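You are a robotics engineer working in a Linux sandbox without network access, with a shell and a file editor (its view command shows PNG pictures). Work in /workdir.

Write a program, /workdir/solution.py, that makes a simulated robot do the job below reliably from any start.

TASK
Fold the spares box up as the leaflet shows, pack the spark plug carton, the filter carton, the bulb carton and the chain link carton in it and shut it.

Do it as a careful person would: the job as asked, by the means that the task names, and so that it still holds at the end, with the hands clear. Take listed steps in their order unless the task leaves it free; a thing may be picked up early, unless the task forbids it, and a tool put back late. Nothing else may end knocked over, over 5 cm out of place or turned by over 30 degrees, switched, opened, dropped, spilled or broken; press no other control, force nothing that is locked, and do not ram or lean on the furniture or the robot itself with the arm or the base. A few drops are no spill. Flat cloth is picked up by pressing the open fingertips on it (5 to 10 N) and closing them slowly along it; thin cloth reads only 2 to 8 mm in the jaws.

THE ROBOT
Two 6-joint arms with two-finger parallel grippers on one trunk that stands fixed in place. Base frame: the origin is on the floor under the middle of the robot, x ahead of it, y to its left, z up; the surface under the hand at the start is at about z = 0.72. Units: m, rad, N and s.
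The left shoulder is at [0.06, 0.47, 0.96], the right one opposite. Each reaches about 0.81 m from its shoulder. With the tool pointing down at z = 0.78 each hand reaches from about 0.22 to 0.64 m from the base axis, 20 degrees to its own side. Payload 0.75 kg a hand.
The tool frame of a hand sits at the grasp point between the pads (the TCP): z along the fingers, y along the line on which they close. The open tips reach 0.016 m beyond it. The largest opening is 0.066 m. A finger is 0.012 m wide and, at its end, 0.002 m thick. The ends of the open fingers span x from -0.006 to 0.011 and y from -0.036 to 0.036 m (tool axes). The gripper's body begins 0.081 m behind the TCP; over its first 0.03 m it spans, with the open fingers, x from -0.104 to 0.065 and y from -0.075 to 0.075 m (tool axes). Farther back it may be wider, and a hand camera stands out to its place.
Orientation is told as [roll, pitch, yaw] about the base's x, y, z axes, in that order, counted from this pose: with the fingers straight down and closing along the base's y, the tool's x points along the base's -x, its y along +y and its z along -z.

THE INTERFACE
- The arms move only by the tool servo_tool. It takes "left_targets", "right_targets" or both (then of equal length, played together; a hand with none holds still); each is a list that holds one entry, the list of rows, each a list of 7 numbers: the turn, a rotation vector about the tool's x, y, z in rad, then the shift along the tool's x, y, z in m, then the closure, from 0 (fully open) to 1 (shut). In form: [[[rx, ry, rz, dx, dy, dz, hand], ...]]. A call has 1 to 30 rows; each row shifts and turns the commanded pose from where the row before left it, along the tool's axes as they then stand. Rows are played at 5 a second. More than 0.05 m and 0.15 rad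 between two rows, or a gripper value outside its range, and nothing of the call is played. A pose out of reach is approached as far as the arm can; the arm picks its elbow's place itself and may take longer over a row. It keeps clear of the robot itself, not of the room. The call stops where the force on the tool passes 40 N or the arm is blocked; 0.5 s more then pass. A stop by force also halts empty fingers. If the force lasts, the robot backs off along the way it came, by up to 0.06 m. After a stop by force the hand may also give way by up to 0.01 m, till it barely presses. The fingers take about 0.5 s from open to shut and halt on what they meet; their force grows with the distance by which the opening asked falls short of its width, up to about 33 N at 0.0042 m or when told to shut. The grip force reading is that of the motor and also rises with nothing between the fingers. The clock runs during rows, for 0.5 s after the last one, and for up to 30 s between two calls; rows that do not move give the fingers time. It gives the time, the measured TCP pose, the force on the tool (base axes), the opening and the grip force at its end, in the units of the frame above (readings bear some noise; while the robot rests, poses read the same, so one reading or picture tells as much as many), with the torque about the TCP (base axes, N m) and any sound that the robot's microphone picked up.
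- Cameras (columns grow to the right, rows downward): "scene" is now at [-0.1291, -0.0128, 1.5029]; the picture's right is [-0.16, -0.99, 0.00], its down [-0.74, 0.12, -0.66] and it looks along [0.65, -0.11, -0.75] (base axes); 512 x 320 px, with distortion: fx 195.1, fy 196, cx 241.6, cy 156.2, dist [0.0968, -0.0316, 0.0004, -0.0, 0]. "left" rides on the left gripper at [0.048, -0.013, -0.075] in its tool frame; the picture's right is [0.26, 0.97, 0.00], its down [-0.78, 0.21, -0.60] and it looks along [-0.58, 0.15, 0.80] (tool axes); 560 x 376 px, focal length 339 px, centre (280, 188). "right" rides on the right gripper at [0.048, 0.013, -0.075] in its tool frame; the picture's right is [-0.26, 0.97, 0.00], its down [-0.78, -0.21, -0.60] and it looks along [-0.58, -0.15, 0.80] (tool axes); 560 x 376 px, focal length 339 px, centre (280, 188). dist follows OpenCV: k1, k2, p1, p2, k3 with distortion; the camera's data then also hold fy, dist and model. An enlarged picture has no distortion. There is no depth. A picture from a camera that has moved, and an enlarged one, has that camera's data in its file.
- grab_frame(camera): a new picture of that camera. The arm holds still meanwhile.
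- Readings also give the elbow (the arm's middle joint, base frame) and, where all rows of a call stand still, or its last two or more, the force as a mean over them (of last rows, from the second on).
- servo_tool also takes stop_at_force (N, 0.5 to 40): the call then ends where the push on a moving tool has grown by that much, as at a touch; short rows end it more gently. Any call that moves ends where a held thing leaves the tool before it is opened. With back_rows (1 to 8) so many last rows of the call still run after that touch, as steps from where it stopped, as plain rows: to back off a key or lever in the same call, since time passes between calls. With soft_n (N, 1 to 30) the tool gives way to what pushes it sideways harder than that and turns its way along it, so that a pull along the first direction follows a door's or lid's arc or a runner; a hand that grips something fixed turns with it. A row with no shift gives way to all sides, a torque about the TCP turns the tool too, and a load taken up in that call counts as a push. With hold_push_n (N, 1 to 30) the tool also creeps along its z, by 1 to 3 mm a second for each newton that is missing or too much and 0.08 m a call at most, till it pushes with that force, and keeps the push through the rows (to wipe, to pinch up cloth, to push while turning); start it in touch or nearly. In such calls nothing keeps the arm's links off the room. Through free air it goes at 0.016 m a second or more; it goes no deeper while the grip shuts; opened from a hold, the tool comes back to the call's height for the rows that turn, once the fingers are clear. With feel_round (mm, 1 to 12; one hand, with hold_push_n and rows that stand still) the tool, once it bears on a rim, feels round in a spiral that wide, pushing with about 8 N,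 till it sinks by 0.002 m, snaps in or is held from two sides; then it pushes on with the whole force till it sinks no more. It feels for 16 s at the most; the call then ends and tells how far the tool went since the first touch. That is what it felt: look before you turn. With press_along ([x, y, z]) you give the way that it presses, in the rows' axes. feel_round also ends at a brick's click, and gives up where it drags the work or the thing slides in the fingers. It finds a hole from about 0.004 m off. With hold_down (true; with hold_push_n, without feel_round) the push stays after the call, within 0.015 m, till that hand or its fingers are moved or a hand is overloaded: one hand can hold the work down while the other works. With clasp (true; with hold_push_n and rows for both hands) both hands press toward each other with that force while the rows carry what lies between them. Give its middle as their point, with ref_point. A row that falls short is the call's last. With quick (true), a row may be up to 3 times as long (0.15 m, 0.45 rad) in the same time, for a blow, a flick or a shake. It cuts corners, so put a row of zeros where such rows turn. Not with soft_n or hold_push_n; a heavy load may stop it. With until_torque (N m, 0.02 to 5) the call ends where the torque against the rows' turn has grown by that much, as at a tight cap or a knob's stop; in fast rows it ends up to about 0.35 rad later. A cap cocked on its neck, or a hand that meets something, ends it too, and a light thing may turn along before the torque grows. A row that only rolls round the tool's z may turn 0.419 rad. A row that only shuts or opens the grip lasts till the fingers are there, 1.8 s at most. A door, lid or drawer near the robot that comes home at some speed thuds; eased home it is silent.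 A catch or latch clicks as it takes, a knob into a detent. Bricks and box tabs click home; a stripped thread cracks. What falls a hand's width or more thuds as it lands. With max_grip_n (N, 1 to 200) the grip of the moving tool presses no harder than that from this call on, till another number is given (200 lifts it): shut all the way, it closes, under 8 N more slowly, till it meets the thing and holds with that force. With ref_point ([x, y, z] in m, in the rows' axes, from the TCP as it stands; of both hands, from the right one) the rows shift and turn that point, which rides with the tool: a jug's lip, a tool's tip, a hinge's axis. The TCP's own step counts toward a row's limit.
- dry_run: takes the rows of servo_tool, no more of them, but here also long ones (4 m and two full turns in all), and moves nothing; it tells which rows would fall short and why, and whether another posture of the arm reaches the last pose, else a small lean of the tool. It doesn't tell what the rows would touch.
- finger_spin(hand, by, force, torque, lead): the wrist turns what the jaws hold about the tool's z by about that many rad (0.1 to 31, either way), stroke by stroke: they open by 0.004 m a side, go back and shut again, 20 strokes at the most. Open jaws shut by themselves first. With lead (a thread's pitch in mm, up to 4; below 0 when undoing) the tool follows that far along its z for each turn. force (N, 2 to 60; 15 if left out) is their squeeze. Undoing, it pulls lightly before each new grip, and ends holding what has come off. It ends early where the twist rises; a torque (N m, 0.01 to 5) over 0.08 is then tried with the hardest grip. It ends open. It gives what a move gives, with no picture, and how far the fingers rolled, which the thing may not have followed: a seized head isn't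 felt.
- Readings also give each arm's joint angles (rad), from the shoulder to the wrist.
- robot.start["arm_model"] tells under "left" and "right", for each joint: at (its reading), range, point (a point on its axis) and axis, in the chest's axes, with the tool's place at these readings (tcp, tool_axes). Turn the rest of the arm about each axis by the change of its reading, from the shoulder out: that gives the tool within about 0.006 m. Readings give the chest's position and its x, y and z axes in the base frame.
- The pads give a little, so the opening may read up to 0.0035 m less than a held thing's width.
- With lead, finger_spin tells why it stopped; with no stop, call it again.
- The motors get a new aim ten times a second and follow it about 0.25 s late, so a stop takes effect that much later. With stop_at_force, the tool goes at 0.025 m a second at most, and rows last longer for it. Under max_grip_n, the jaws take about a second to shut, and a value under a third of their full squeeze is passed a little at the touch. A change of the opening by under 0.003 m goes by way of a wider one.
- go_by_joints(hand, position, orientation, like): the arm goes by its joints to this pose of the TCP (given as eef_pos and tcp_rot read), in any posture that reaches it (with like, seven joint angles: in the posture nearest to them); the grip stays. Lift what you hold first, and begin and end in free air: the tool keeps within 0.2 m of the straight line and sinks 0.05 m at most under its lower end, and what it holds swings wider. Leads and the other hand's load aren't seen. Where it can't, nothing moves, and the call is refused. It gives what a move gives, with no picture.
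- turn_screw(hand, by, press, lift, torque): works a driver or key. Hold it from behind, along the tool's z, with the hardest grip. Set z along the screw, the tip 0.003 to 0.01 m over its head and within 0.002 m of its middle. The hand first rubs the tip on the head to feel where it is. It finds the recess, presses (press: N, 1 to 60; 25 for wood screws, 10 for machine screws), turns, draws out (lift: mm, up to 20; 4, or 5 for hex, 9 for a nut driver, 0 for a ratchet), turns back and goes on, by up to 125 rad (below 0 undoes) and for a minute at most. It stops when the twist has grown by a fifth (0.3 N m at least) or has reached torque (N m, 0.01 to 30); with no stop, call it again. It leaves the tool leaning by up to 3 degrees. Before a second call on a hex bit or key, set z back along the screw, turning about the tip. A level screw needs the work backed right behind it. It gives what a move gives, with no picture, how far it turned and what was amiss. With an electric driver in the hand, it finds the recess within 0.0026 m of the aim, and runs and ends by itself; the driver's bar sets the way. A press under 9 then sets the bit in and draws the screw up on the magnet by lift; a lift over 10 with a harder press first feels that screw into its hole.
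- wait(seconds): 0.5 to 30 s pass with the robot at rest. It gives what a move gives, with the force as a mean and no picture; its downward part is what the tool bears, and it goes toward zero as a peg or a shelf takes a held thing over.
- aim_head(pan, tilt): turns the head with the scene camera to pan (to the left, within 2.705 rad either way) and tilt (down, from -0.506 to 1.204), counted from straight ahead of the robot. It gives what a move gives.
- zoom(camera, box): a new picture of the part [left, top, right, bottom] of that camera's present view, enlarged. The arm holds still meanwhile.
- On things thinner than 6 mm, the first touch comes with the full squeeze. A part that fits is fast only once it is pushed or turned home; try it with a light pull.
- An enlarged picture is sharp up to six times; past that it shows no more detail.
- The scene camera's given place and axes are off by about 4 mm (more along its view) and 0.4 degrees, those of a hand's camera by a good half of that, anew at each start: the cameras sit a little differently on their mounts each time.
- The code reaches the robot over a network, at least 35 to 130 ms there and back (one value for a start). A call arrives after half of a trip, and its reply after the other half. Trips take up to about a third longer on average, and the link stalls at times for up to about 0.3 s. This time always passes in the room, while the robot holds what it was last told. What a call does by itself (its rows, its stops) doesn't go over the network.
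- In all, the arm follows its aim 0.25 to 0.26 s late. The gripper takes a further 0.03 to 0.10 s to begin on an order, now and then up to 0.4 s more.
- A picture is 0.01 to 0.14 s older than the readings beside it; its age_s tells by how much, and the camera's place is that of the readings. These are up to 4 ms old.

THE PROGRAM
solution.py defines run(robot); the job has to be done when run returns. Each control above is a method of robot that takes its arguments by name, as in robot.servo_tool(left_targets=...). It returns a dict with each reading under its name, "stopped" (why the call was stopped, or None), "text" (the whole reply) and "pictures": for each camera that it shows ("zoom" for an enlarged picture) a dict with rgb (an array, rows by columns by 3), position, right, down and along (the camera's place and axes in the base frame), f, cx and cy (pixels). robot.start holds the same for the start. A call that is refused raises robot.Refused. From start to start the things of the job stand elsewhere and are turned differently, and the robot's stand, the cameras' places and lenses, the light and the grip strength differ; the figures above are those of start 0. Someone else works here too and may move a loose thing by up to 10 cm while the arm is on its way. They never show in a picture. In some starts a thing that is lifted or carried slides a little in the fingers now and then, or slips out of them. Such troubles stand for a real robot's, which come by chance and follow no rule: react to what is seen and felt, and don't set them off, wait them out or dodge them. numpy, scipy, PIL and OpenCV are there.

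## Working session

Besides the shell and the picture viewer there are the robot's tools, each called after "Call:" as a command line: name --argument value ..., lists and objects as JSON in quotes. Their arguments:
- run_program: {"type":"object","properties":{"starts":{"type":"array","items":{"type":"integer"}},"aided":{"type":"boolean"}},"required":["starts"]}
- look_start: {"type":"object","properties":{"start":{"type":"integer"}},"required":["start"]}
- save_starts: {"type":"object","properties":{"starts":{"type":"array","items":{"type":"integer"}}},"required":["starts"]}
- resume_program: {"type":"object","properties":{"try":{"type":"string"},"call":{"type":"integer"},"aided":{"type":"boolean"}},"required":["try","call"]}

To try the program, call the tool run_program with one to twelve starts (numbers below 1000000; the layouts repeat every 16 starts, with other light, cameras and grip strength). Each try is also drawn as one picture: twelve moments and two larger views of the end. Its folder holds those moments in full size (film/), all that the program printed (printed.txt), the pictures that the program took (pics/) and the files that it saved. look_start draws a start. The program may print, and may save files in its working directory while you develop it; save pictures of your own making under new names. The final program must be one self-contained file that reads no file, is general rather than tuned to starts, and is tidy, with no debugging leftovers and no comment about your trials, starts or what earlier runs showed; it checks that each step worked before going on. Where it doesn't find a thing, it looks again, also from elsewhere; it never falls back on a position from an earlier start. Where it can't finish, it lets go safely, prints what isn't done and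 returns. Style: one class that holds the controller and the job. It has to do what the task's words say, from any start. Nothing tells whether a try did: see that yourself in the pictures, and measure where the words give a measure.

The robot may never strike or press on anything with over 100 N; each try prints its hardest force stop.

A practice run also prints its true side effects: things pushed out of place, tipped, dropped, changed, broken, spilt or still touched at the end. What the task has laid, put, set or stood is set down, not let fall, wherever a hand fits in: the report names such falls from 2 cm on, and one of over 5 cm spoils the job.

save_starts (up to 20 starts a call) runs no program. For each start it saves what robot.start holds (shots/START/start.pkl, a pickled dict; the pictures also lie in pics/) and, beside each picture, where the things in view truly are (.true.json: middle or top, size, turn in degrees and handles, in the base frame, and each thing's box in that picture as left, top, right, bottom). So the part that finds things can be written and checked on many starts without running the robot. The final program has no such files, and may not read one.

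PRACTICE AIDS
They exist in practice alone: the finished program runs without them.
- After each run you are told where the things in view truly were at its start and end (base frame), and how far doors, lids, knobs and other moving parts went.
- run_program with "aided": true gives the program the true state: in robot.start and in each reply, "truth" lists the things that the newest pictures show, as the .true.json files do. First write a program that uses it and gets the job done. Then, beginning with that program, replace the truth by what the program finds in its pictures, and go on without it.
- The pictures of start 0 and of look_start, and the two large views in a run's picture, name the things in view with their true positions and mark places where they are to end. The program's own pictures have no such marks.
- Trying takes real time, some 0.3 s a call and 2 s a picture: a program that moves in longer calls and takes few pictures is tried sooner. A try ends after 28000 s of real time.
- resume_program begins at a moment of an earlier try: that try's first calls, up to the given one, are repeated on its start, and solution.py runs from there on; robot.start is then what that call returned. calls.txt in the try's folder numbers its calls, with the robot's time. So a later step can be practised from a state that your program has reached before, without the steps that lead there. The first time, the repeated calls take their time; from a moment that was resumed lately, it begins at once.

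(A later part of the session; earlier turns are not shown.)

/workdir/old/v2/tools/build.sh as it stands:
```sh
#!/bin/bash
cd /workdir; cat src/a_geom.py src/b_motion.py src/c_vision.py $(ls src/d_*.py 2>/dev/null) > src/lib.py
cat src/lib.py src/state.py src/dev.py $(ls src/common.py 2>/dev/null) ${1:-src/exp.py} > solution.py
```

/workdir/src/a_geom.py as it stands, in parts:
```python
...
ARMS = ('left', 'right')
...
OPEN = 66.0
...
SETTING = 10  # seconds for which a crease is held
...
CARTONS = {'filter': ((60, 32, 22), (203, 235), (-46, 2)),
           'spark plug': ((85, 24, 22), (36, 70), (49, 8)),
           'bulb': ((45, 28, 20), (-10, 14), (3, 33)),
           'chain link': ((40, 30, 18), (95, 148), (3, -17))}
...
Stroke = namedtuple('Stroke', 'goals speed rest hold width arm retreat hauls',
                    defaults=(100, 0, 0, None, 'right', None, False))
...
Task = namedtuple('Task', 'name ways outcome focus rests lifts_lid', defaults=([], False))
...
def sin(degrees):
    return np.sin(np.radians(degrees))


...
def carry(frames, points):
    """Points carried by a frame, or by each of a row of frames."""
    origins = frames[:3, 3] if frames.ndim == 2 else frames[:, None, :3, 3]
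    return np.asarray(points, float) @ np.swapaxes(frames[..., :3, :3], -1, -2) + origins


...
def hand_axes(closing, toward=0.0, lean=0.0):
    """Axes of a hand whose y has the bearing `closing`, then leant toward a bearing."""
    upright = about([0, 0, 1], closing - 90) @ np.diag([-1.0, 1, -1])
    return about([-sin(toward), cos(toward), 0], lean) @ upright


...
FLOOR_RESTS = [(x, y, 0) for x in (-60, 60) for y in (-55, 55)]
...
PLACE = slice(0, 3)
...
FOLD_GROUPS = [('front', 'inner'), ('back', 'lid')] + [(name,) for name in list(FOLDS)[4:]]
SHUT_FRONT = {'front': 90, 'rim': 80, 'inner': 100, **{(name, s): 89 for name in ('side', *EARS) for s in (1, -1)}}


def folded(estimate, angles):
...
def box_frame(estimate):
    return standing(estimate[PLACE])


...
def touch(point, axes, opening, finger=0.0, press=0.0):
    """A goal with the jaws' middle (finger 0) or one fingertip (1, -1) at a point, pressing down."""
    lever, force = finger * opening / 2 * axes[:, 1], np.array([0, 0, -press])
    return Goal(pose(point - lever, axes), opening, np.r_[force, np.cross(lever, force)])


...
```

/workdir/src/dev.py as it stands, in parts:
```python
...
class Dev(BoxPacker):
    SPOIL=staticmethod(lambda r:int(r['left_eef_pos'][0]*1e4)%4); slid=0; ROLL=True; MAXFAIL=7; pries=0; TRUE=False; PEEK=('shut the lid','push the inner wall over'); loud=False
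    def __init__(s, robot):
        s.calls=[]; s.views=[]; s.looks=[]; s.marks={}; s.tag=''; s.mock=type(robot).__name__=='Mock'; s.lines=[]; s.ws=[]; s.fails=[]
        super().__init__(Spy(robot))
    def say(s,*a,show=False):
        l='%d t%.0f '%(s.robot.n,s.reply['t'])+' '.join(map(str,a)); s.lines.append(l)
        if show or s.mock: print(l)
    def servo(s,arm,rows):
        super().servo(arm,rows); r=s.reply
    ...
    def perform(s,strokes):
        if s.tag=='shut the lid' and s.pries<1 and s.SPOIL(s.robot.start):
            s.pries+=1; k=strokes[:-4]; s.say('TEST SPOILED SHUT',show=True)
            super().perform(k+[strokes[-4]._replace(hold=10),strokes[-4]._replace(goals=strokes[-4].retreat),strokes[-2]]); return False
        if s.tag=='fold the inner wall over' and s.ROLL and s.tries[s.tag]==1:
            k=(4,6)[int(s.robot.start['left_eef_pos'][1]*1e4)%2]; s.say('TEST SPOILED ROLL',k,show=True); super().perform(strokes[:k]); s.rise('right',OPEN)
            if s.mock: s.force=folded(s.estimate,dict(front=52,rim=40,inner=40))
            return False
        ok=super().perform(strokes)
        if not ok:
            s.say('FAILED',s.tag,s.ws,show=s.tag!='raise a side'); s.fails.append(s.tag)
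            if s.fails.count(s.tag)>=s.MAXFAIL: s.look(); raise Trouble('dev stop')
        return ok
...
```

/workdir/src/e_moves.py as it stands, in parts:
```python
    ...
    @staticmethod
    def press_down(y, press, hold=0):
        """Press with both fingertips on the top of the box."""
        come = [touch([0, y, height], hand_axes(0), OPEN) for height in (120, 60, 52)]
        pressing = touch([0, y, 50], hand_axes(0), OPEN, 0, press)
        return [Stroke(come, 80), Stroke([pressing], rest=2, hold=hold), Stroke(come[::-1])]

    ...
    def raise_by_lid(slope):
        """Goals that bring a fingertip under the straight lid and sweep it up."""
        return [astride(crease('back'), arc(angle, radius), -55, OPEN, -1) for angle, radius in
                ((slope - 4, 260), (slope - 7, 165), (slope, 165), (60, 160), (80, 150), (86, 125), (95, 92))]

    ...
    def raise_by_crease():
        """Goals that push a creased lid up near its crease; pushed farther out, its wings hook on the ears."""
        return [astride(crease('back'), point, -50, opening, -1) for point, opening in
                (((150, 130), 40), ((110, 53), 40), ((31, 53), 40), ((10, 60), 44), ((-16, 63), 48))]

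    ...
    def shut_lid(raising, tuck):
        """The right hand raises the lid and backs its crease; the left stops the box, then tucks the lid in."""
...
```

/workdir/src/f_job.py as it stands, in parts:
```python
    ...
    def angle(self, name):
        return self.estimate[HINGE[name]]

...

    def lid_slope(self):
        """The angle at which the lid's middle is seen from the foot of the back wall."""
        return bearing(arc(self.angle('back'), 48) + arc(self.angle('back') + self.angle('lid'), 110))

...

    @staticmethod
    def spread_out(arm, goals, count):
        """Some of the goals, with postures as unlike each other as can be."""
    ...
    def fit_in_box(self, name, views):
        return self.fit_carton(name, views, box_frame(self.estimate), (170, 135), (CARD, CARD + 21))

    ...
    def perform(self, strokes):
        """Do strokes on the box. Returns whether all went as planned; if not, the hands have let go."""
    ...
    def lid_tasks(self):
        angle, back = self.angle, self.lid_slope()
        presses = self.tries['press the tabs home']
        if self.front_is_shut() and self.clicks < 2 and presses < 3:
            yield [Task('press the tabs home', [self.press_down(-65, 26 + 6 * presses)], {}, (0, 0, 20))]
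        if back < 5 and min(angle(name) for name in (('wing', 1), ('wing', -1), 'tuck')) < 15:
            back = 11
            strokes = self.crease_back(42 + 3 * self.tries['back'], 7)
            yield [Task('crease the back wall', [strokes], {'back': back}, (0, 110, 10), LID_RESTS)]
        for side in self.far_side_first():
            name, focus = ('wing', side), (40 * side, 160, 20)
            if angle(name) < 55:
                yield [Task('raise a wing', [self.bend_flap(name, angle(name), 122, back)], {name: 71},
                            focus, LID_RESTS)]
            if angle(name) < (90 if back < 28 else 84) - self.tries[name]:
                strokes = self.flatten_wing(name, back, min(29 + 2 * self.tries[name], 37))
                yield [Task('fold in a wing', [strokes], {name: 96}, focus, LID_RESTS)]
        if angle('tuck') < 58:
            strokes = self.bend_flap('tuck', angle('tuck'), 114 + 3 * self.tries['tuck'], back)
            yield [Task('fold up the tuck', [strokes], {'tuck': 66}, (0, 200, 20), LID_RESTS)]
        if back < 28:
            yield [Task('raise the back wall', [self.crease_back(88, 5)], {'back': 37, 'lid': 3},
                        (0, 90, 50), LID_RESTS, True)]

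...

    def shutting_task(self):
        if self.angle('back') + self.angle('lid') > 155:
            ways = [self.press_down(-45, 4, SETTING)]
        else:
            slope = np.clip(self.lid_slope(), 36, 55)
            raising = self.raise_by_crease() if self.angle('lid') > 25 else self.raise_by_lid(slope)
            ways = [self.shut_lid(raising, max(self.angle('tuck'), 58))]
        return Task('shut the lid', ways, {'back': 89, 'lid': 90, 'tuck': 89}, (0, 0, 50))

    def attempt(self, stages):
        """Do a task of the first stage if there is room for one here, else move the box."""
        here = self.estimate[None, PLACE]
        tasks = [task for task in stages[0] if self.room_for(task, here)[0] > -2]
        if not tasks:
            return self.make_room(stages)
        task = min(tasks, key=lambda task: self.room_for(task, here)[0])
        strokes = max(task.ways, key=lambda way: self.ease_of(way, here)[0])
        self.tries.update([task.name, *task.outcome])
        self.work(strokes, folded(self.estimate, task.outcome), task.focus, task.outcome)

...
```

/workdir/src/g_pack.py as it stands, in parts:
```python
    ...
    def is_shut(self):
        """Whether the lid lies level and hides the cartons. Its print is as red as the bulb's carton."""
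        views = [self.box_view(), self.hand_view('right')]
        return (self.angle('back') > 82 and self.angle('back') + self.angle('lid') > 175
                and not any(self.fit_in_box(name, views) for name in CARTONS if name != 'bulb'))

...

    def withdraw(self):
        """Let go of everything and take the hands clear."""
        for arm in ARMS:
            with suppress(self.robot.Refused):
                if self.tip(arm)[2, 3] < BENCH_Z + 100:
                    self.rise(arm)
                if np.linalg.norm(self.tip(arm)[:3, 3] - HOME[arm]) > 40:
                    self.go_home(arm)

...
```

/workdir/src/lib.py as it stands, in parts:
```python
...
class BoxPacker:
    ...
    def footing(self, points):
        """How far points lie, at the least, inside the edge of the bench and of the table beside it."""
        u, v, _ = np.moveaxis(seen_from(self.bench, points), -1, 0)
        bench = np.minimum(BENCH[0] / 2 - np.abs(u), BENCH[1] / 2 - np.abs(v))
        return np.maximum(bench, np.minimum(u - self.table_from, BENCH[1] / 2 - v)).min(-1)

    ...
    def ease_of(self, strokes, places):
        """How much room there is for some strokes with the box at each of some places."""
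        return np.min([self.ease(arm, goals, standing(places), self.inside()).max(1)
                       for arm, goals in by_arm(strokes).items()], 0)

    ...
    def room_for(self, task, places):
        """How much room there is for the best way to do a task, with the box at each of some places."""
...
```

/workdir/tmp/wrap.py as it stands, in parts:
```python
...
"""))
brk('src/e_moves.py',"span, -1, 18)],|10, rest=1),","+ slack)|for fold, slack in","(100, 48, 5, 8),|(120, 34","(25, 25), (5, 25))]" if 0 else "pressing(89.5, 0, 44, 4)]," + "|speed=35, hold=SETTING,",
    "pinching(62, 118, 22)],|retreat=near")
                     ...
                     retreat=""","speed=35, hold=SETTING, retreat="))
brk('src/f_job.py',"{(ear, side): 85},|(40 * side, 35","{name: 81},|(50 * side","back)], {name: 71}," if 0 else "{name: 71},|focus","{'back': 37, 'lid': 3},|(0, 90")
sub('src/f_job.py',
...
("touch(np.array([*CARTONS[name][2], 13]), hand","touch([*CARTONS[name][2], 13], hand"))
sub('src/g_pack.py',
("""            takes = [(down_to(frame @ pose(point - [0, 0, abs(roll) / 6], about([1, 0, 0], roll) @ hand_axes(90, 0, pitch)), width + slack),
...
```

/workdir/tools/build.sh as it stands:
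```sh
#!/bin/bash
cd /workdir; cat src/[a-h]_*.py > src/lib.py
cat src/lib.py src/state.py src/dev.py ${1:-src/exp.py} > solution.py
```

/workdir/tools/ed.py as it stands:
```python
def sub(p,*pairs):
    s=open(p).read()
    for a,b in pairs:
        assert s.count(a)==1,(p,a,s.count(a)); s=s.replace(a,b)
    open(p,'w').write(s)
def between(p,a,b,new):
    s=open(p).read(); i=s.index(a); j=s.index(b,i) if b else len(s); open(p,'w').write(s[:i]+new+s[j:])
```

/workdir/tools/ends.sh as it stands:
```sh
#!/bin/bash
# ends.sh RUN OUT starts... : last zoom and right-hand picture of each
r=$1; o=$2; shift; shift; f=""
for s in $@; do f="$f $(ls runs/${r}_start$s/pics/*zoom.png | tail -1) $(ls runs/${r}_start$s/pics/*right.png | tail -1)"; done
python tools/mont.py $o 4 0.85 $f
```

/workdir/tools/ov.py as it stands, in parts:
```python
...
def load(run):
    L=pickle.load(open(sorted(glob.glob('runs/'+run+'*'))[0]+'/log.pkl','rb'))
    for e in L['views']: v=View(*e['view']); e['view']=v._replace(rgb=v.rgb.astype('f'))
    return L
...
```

View /workdir/tmp/m.png

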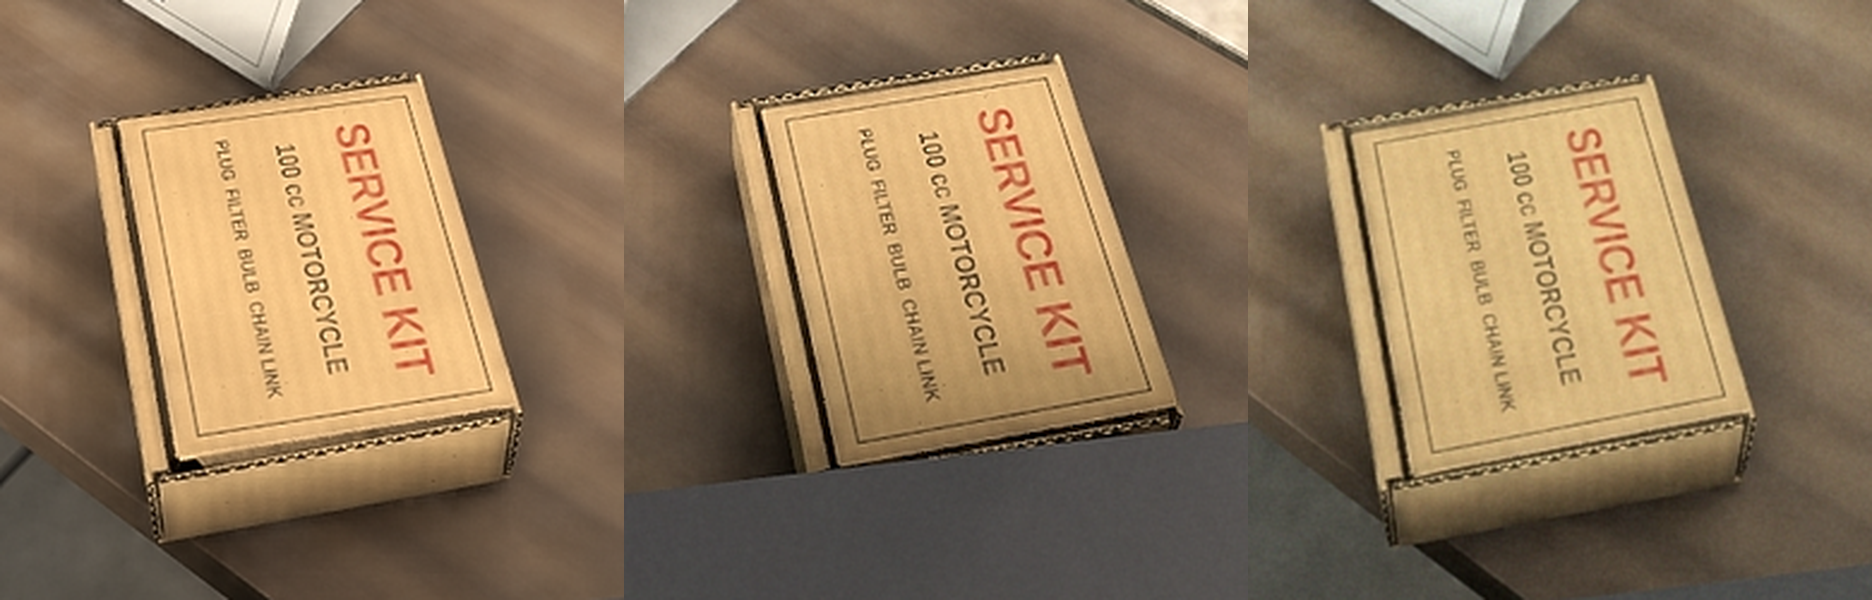

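View /workdir/runs/065_start103/film.png

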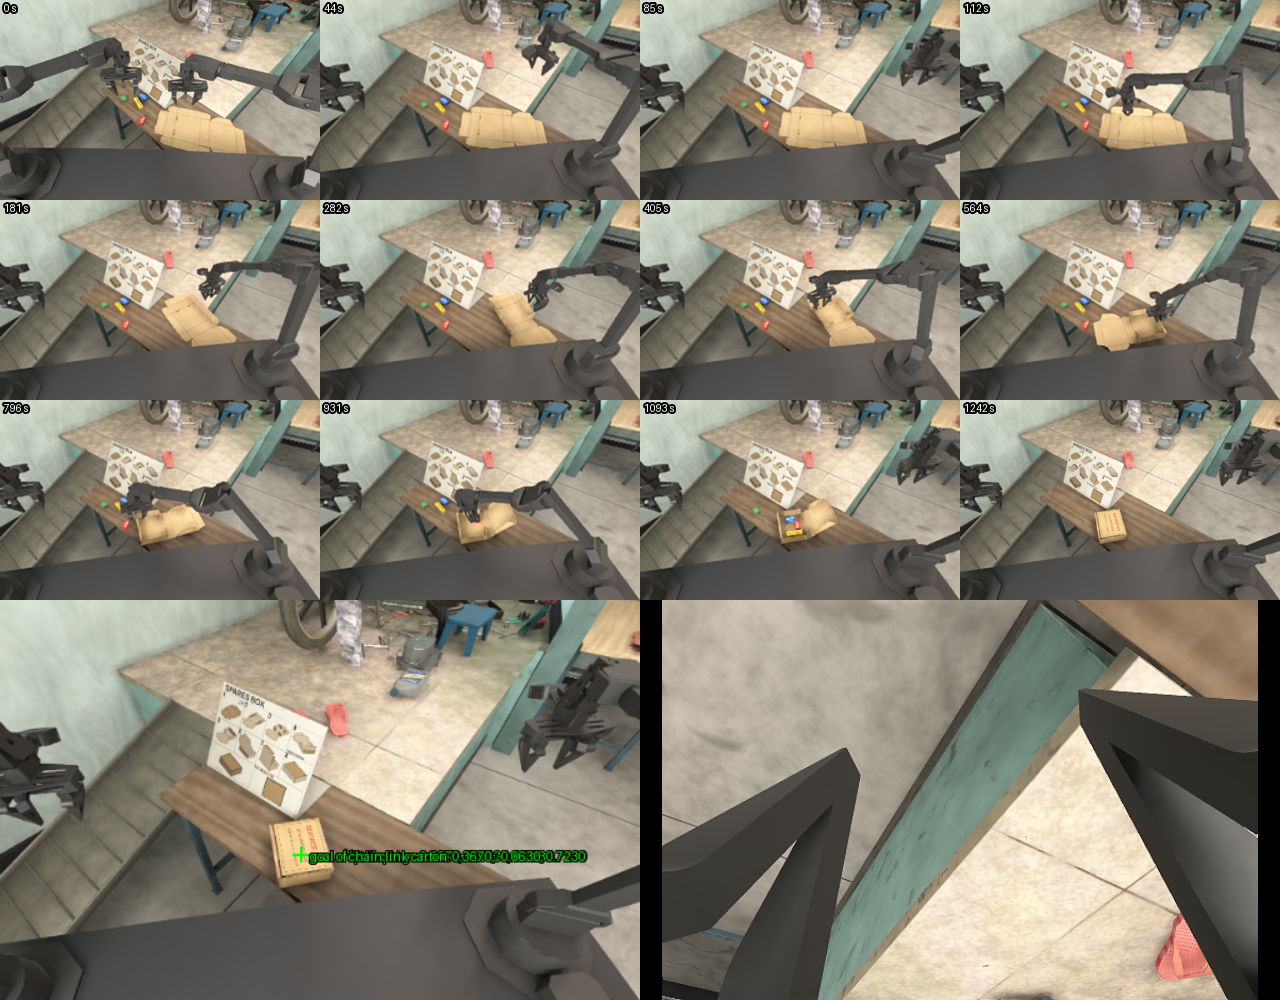

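```bash
cd /workdir && cat > tools/lids.py <<'EOF'
import sys,glob,pickle; sys.path.insert(0,'src')
from lib import *
for r in sys.argv[1:]:
  for f in sorted(glob.glob(f'runs/{r}_*/log.pkl')):
    L=pickle.load(open(f,'rb'))
    for k in L['looks']:
        t,g=k['true'],k.get('got')
        if g is not None and g[6]+g[7]>150: print(f[5:17],k['n'],'true back %.1f lid %.1f tuck %.1f sum %.1f | got %.0f %.0f sum %.0f err %.1f'%(t[6],t[7],t[8],t[6]+t[7],g[6],g[7],g[6]+g[7],g[6]+g[7]-t[6]-t[7]), 'wings',t[[12,16]])
EOF
python tools/lids.py 060 061 062 063 064
```

```text
060_start33/ 452 true back 87.4 lid 93.7 tuck 86.0 sum 181.1 | got 88 92 sum 180 err -1.1 wings [91.8 96.3]
060_start38/ 421 true back 87.4 lid 92.8 tuck 86.8 sum 180.2 | got 88 91 sum 179 err -1.2 wings [99.2 89.9]
060_start42/ 522 true back 87.4 lid 92.6 tuck 87.1 sum 180.0 | got 89 90 sum 179 err -1.0 wings [97.9 91.6]
061_start40/ 495 true back 88.4 lid 90.9 tuck 88.8 sum 179.3 | got 89 90 sum 179 err -0.3 wings [95.3 95.1]
061_start42/ 456 true back 87.2 lid 90.2 tuck 89.0 sum 177.4 | got 87 90 sum 177 err -0.4 wings [94.7 94.9]
061_start44/ 538 true back 87.3 lid 92.3 tuck 87.3 sum 179.6 | got 89 90 sum 179 err -0.6 wings [94.5 95.3]
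062_start50/ 393 true back 88.5 lid 92.2 tuck 87.8 sum 180.7 | got 89 91 sum 180 err -0.7 wings [95.  95.3]
062_start51/ 399 true back 87.2 lid 90.9 tuck 88.4 sum 178.1 | got 87 90 sum 177 err -1.1 wings [95.1 95.3]
062_start52/ 465 true back 87.2 lid 91.1 tuck 88.3 sum 178.3 | got 88 90 sum 178 err -0.3 wings [94.9 95.2]
062_start61/ 384 true back 87.2 lid 91.0 tuck 88.3 sum 178.2 | got 87 91 sum 178 err -0.2 wings [95.5 95. ]
062_start63/ 381 true back 86.1 lid 80.6 tuck 92.4 sum 166.7 | got 85 81 sum 166 err -0.7 wings [95.3 94.8]
063_start67/ 559 true back 37.9 lid 34.7 tuck 54.9 sum 72.6 | got 93 88 sum 181 err 108.4 wings [ 96.5 100.2]
063_start71/ 425 true back 89.3 lid 90.9 tuck 89.2 sum 180.2 | got 89 90 sum 179 err -1.2 wings [95.3 95. ]
063_start73/ 442 true back 87.4 lid 92.8 tuck 86.9 sum 180.2 | got 89 90 sum 179 err -1.2 wings [ 94.8 100.3]
063_start75/ 394 true back 89.8 lid 91.5 tuck 88.7 sum 181.3 | got 90 90 sum 180 err -1.3 wings [94.4 94.9]
064_start76/ 483 true back 87.5 lid 93.9 tuck 85.8 sum 181.4 | got 88 92 sum 180 err -1.4 wings [94.8 95.3]
064_start77/ 431 true back 87.5 lid 93.9 tuck 85.9 sum 181.4 | got 88 92 sum 180 err -1.4 wings [95.4 94.6]
064_start78/ 484 true back 87.2 lid 90.5 tuck 88.7 sum 177.7 | got 87 91 sum 178 err 0.3 wings [95.2 94.8]
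064_start79/ 422 true back 89.8 lid 91.2 tuck 88.9 sum 181.0 | got 89 91 sum 180 err -1.0 wings [95.1 95.1]
064_start80/ 482 true back 87.4 lid 92.9 tuck 86.8 sum 180.3 | got 89 90 sum 179 err -1.3 wings [94.7 95.2]
064_start81/ 530 true back 87.1 lid 89.8 tuck 89.2 sum 176.9 | got 86 91 sum 177 err 0.1 wings [95.1 95.4]
064_start83/ 464 true back 87.9 lid 92.5 tuck 87.2 sum 180.4 | got 89 91 sum 180 err -0.4 wings [94.7 95.2]
064_start86/ 493 true back 87.3 lid 91.3 tuck 88.1 sum 178.6 | got 87 90 sum 177 err -1.6 wings [91.8 95. ]
```

```bash
cd /workdir && grep -l "press the tabs" runs/06*/log.txt; grep -h "press the tabs" runs/06*/log.txt | cut -c1-200 | head; cat > tools/hist.py <<'EOF'
import sys,glob,pickle; sys.path.insert(0,'src')
from lib import *
K=['front wall','wall top','inner wall','back wall','lid','lid flap']
for r in sys.argv[2:]:
  for f in sorted(glob.glob(f'runs/{r}*/log.pkl')):
    L=pickle.load(open(f,'rb')); T={c['n']:c['r']['t'] for c in L['calls']}; out=[]; last=None
    for v in L['views']:
        a=[v['truth'].get('spares box '+k,{'now':np.nan})['now'] for k in K]; t=T[max([n for n in T if n<=v['n']] or [min(T)])]
        if sys.argv[1]=='rim' and a[1]+a[2]>170 and (last is None or abs(a[1]-last)>.7): out.append('%s %.0f'%(v['tag'][:9],a[1])); last=a[1]
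        if sys.argv[1]=='lid' and a[3]+a[4]>175 and t!=last: out.append('t%.0f %.1f+%.1f=%.1f r%.0f'%(t,a[3],a[4],a[3]+a[4],a[1])); last=t
    print(f[5:17],' | '.join(out))
EOF
python tools/hist.py rim 064 063; python tools/hist.py lid 064
```

```text
runs/061_start37/log.txt
runs/061_start41/log.txt
runs/061_start46/log.txt
runs/062_start48/log.txt
runs/062_start52/log.txt
runs/062_start53/log.txt
runs/062_start55/log.txt
runs/062_start57/log.txt
runs/062_start59/log.txt
runs/062_start61/log.txt
runs/062_start62/log.txt
runs/063_start64/log.txt
runs/063_start67/log.txt
runs/063_start69/log.txt
runs/063_start72/log.txt
runs/063_start73/log.txt
runs/064_start79/log.txt
runs/064_start80/log.txt
219 t640 press the tabs home [] [ 373. -400.  -33.] moved [-2.  0. -0.] rim84 inn95 | q650 [ 0.  1. -0.] 
218 t607 press the tabs home [] [ 362. -322.  -32.] moved [-3. -1.  1.] rim88 inn91 | q686 [ 1.  1. -1.] be-10
249 t669 press the tabs home [] [ 380. -336.  -33.] moved [-2. -1.  1.] rim88 inn92 | q674 [ 0.  2. -1.] 
180 t546 press the tabs home [] [ 381. -341.  -37.] moved [-3. -2.  0.] rim89 inn90 | q636 [ 1.  1. -1.] 
254 t727 press the tabs home [] [ 378. -328.  -33.] moved [-4. -1.  0.] rim81 inn98 | q770 [ 2.  1. -0.] 
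168 t512 press the tabs home [] [ 354. -309.    6.] moved [-1.  0.  0.] rim90 inn89 | q714 [ 1. -0. -0.] 
179 t535 press the tabs home [] [ 358. -256.   14.] moved [ 1. -1.  1.] rim89 inn90 | q676 [-1.  1. -1.] 
168 t522 press the tabs home [] [ 336. -289.    1.] moved [-2. -1.  1.] rim88 inn91 | q710 [ 1.  0. -1.] 
173 t548 press the tabs home [] [ 383. -324.  -29.] moved [-3. -1.  1.] rim85 inn94 | q726 [ 1.  1. -1.] 
168 t501 press the tabs home [] [ 342. -295.  -25.] moved [-2.  0. -0.] rim89 inn90 | q754 [-0.  1.  0.] 
064_start76/ push the  70 | push the  80 | crease th 78
064_start77/ push the  70 | push the  80
064_start78/ push the  80
064_start79/ push the  70 | push the  75 | press the 90 | crease th 87 | raise the 84
064_start80/ push the  70 | push the  79 | press the 89 | crease th 88 | raise the 87
064_start81/ push the  70 | push the  80
064_start83/ push the  70 | push the  80 | crease th 80
064_start86/ push the  70 | push the  81 | crease th 78
063_start64/ fold the  76 | press the 86 | move 85 | raise the 84 | shut the  83
063_start65/ fold the  80 | move 78
063_start66/ fold the  81 | crease th 80 | raise the 79 | shut the  79 | shut the  81
063_start67/ fold the  79 | press the 89 | move 86 | move 85 | raise the 84
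063_start68/ 
063_start69/ fold the  78 | press the 89 | crease th 85 | spark plu 84 | spark plu 83 | shut the  82
063_start70/ 
063_start71/ fold the  81 | crease th 79 | raise the 78
063_start72/ fold the  76 | press the 89 | crease th 87 | raise a w 86 | raise the 81
063_start73/ fold the  75 | press the 87 | crease th 85 | raise the 83
063_start74/ 
063_start75/ fold the  80
064_start76/ t1389 89.0+92.9=181.9 r78 | t1429 87.5+93.9=181.4 r78
064_start77/ t1299 88.5+92.6=181.1 r79 | t1329 87.5+93.9=181.4 r79
064_start78/ t1401 89.9+89.8=179.7 r81 | t1430 87.2+90.5=177.7 r81
064_start79/ t1284 89.9+90.3=180.2 r84 | t1314 89.8+91.2=181.0 r84
064_start80/ t1438 87.3+91.8=179.1 r87 | t1468 87.4+92.9=180.3 r87
064_start81/ t1520 90.3+89.4=179.7 r80 | t1549 87.1+89.8=176.9 r80
064_start83/ t1362 87.8+91.4=179.2 r80 | t1392 87.9+92.5=180.4 r80
064_start86/ t1480 87.5+90.6=178.1 r78 | t1511 87.3+91.3=178.6 r78
```

```bash
cd /workdir && python - <<'EOF'
import sys; sys.path.insert(0,'tools')
from ed import *
between('src/e_moves.py','    def press_down(','    @staticmethod\n    def raise_by_lid','''    def press_down(press, closing=0, arm='right'):
        """Press on the front wall's rim; with the hand turned, one fingertip presses the lid level with it."""
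        *come, pressing = [touch([0, OPEN / 2 * sin(closing) - 65, height], hand_axes(closing), OPEN, 0, force)
                           for height, force in ((120, 0), (60, 0), (52, 0), (50, press))]
        return [Stroke(come, 80, arm=arm), Stroke([pressing], rest=2, hold=SETTING, arm=arm),
                Stroke(come[::-1], arm=arm)]

''')
sub('src/f_job.py',("self.press_down(-65, 26 + 6 * presses)","self.press_down(26 + 6 * presses)"),
("    def lid_slope(self):",'''    def lid_gap(self):
        """The angle by which the lid is short of lying level on the box."""
        return 180 - self.angle('back') - self.angle('lid')

    def lid_slope(self):'''))
between('src/f_job.py','    def shutting_task(','    def attempt(','''    def shutting_task(self):
        slope = np.clip(self.lid_slope(), 36, 55)
        raising = self.raise_by_crease() if self.angle('lid') > 25 else self.raise_by_lid(slope)
        return Task('shut the lid', [self.shut_lid(raising, max(self.angle('tuck'), 58))], SHUT_LID, (0, 0, 50))

''')
sub('src/a_geom.py',("for s in (1, -1)}}\n","for s in (1, -1)}}\nSHUT_LID = {'back': 89, 'lid': 90, 'tuck': 89}\n"))
between('src/g_pack.py',"        return (self.angle('back') > 82 and",'    def withdraw(','''        return (self.angle('back') > 82 and self.lid_gap() < 5
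                and not any(self.fit_in_box(name, views) for name in CARTONS if name != 'bulb'))

    def shut(self):
        ways = [self.press_down(26, closing, arm) for arm in ARMS for closing in (20, 160)]
        pressing = Task('press the lid home', ways, SHUT_LID, (0, 0, 50))
        for _ in range(6):
            if self.lid_gap() >= 25:
                self.attempt([[self.shutting_task()]])
            if self.lid_gap() < 25 and self.room_for(pressing, self.estimate[None, PLACE])[0] > 0:
                self.attempt([[pressing]])
            if self.is_shut():
                return
        raise RuntimeError('the lid does not stay shut')

''')
sub('src/dev.py',("SPOIL=staticmethod(lambda r:int(r['left_eef_pos'][0]*1e4)%4); slid=0; ROLL=True","SPOIL=staticmethod(lambda r:0); slid=0; ROLL=False"),("PEEK=('shut the lid',","PEEK=('shut the lid','press the lid home',"),
("        ok=super().perform(strokes)\n","        if s.tag=='press the lid home': s.say('PRESS',strokes[0].arm,s.ease_of(strokes,s.estimate[None,:3]),s.footing(carry(box_frame(s.estimate),FLOOR_RESTS)).round())\n        ok=super().perform(strokes)\n"))
EOF
sh tools/build.sh; export OMP_NUM_THREADS=1 OPENBLAS_NUM_THREADS=1; (python tools/mock.py 3,5,6,12 v > tmp/o1 2>&1 & python tools/mock.py 1,7,14,15 v > tmp/o2 2>&1; wait); grep -hE "PRESS|layout|Error|Not done|The box" tmp/o1 tmp/o2
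```

```text
341 t946 PRESS right [40.7] 55.0
The box is folded, packed and shut.
layout 3 t 981 cpu 60
357 t996 PRESS right [24.2] 6.0
The box is folded, packed and shut.
layout 5 t 1034 cpu 59
360 t1015 PRESS right [44.3] 131.0
The box is folded, packed and shut.
layout 6 t 1040 cpu 57
337 t948 PRESS right [50.4] 56.0
The box is folded, packed and shut.
layout 12 t 983 cpu 55
345 t959 PRESS right [31.7] 35.0
The box is folded, packed and shut.
layout 1 t 996 cpu 62
341 t933 PRESS right [36.] 19.0
The box is folded, packed and shut.
layout 7 t 971 cpu 60
352 t986 PRESS right [36.] 10.0
The box is folded, packed and shut.
layout 14 t 1024 cpu 62
345 t949 PRESS right [35.3] 11.0
The box is folded, packed and shut.
layout 15 t 987 cpu 58
```

```bash
cd /workdir && python - <<'EOF'
import sys; sys.path.insert(0,'tools')
from ed import *
sub('src/e_moves.py',("press, closing=0, arm='right'):","press, closing=0):"),("""[Stroke(come, 80, arm=arm), Stroke([pressing], rest=2, hold=SETTING, arm=arm),
                Stroke(come[::-1], arm=arm)]""","[Stroke(come, 80), Stroke([pressing], rest=2, hold=SETTING), Stroke(come[::-1])]"))
sub('src/g_pack.py',("""        ways = [self.press_down(26, closing, arm) for arm in ARMS for closing in (20, 160)]
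        pressing = Task('press the lid home', ways, SHUT_LID, (0, 0, 50))
""","""        ways = [self.press_down(26, closing) for closing in (20, 160)]
        pressing = Task('press the lid home', ways, SHUT_LID, (0, 0, 50))
"""))
EOF
sh tools/build.sh; python tools/mock.py 11 v | tail -5; mkdir -p old/r066; cp src/*.py old/r066
```

```text
338 t965 PRESS right [36.] 22.0
347 t996 press the lid home [344. -68. 184.]
The box is folded, packed and shut.

layout 11 t 1003 cpu 63
```

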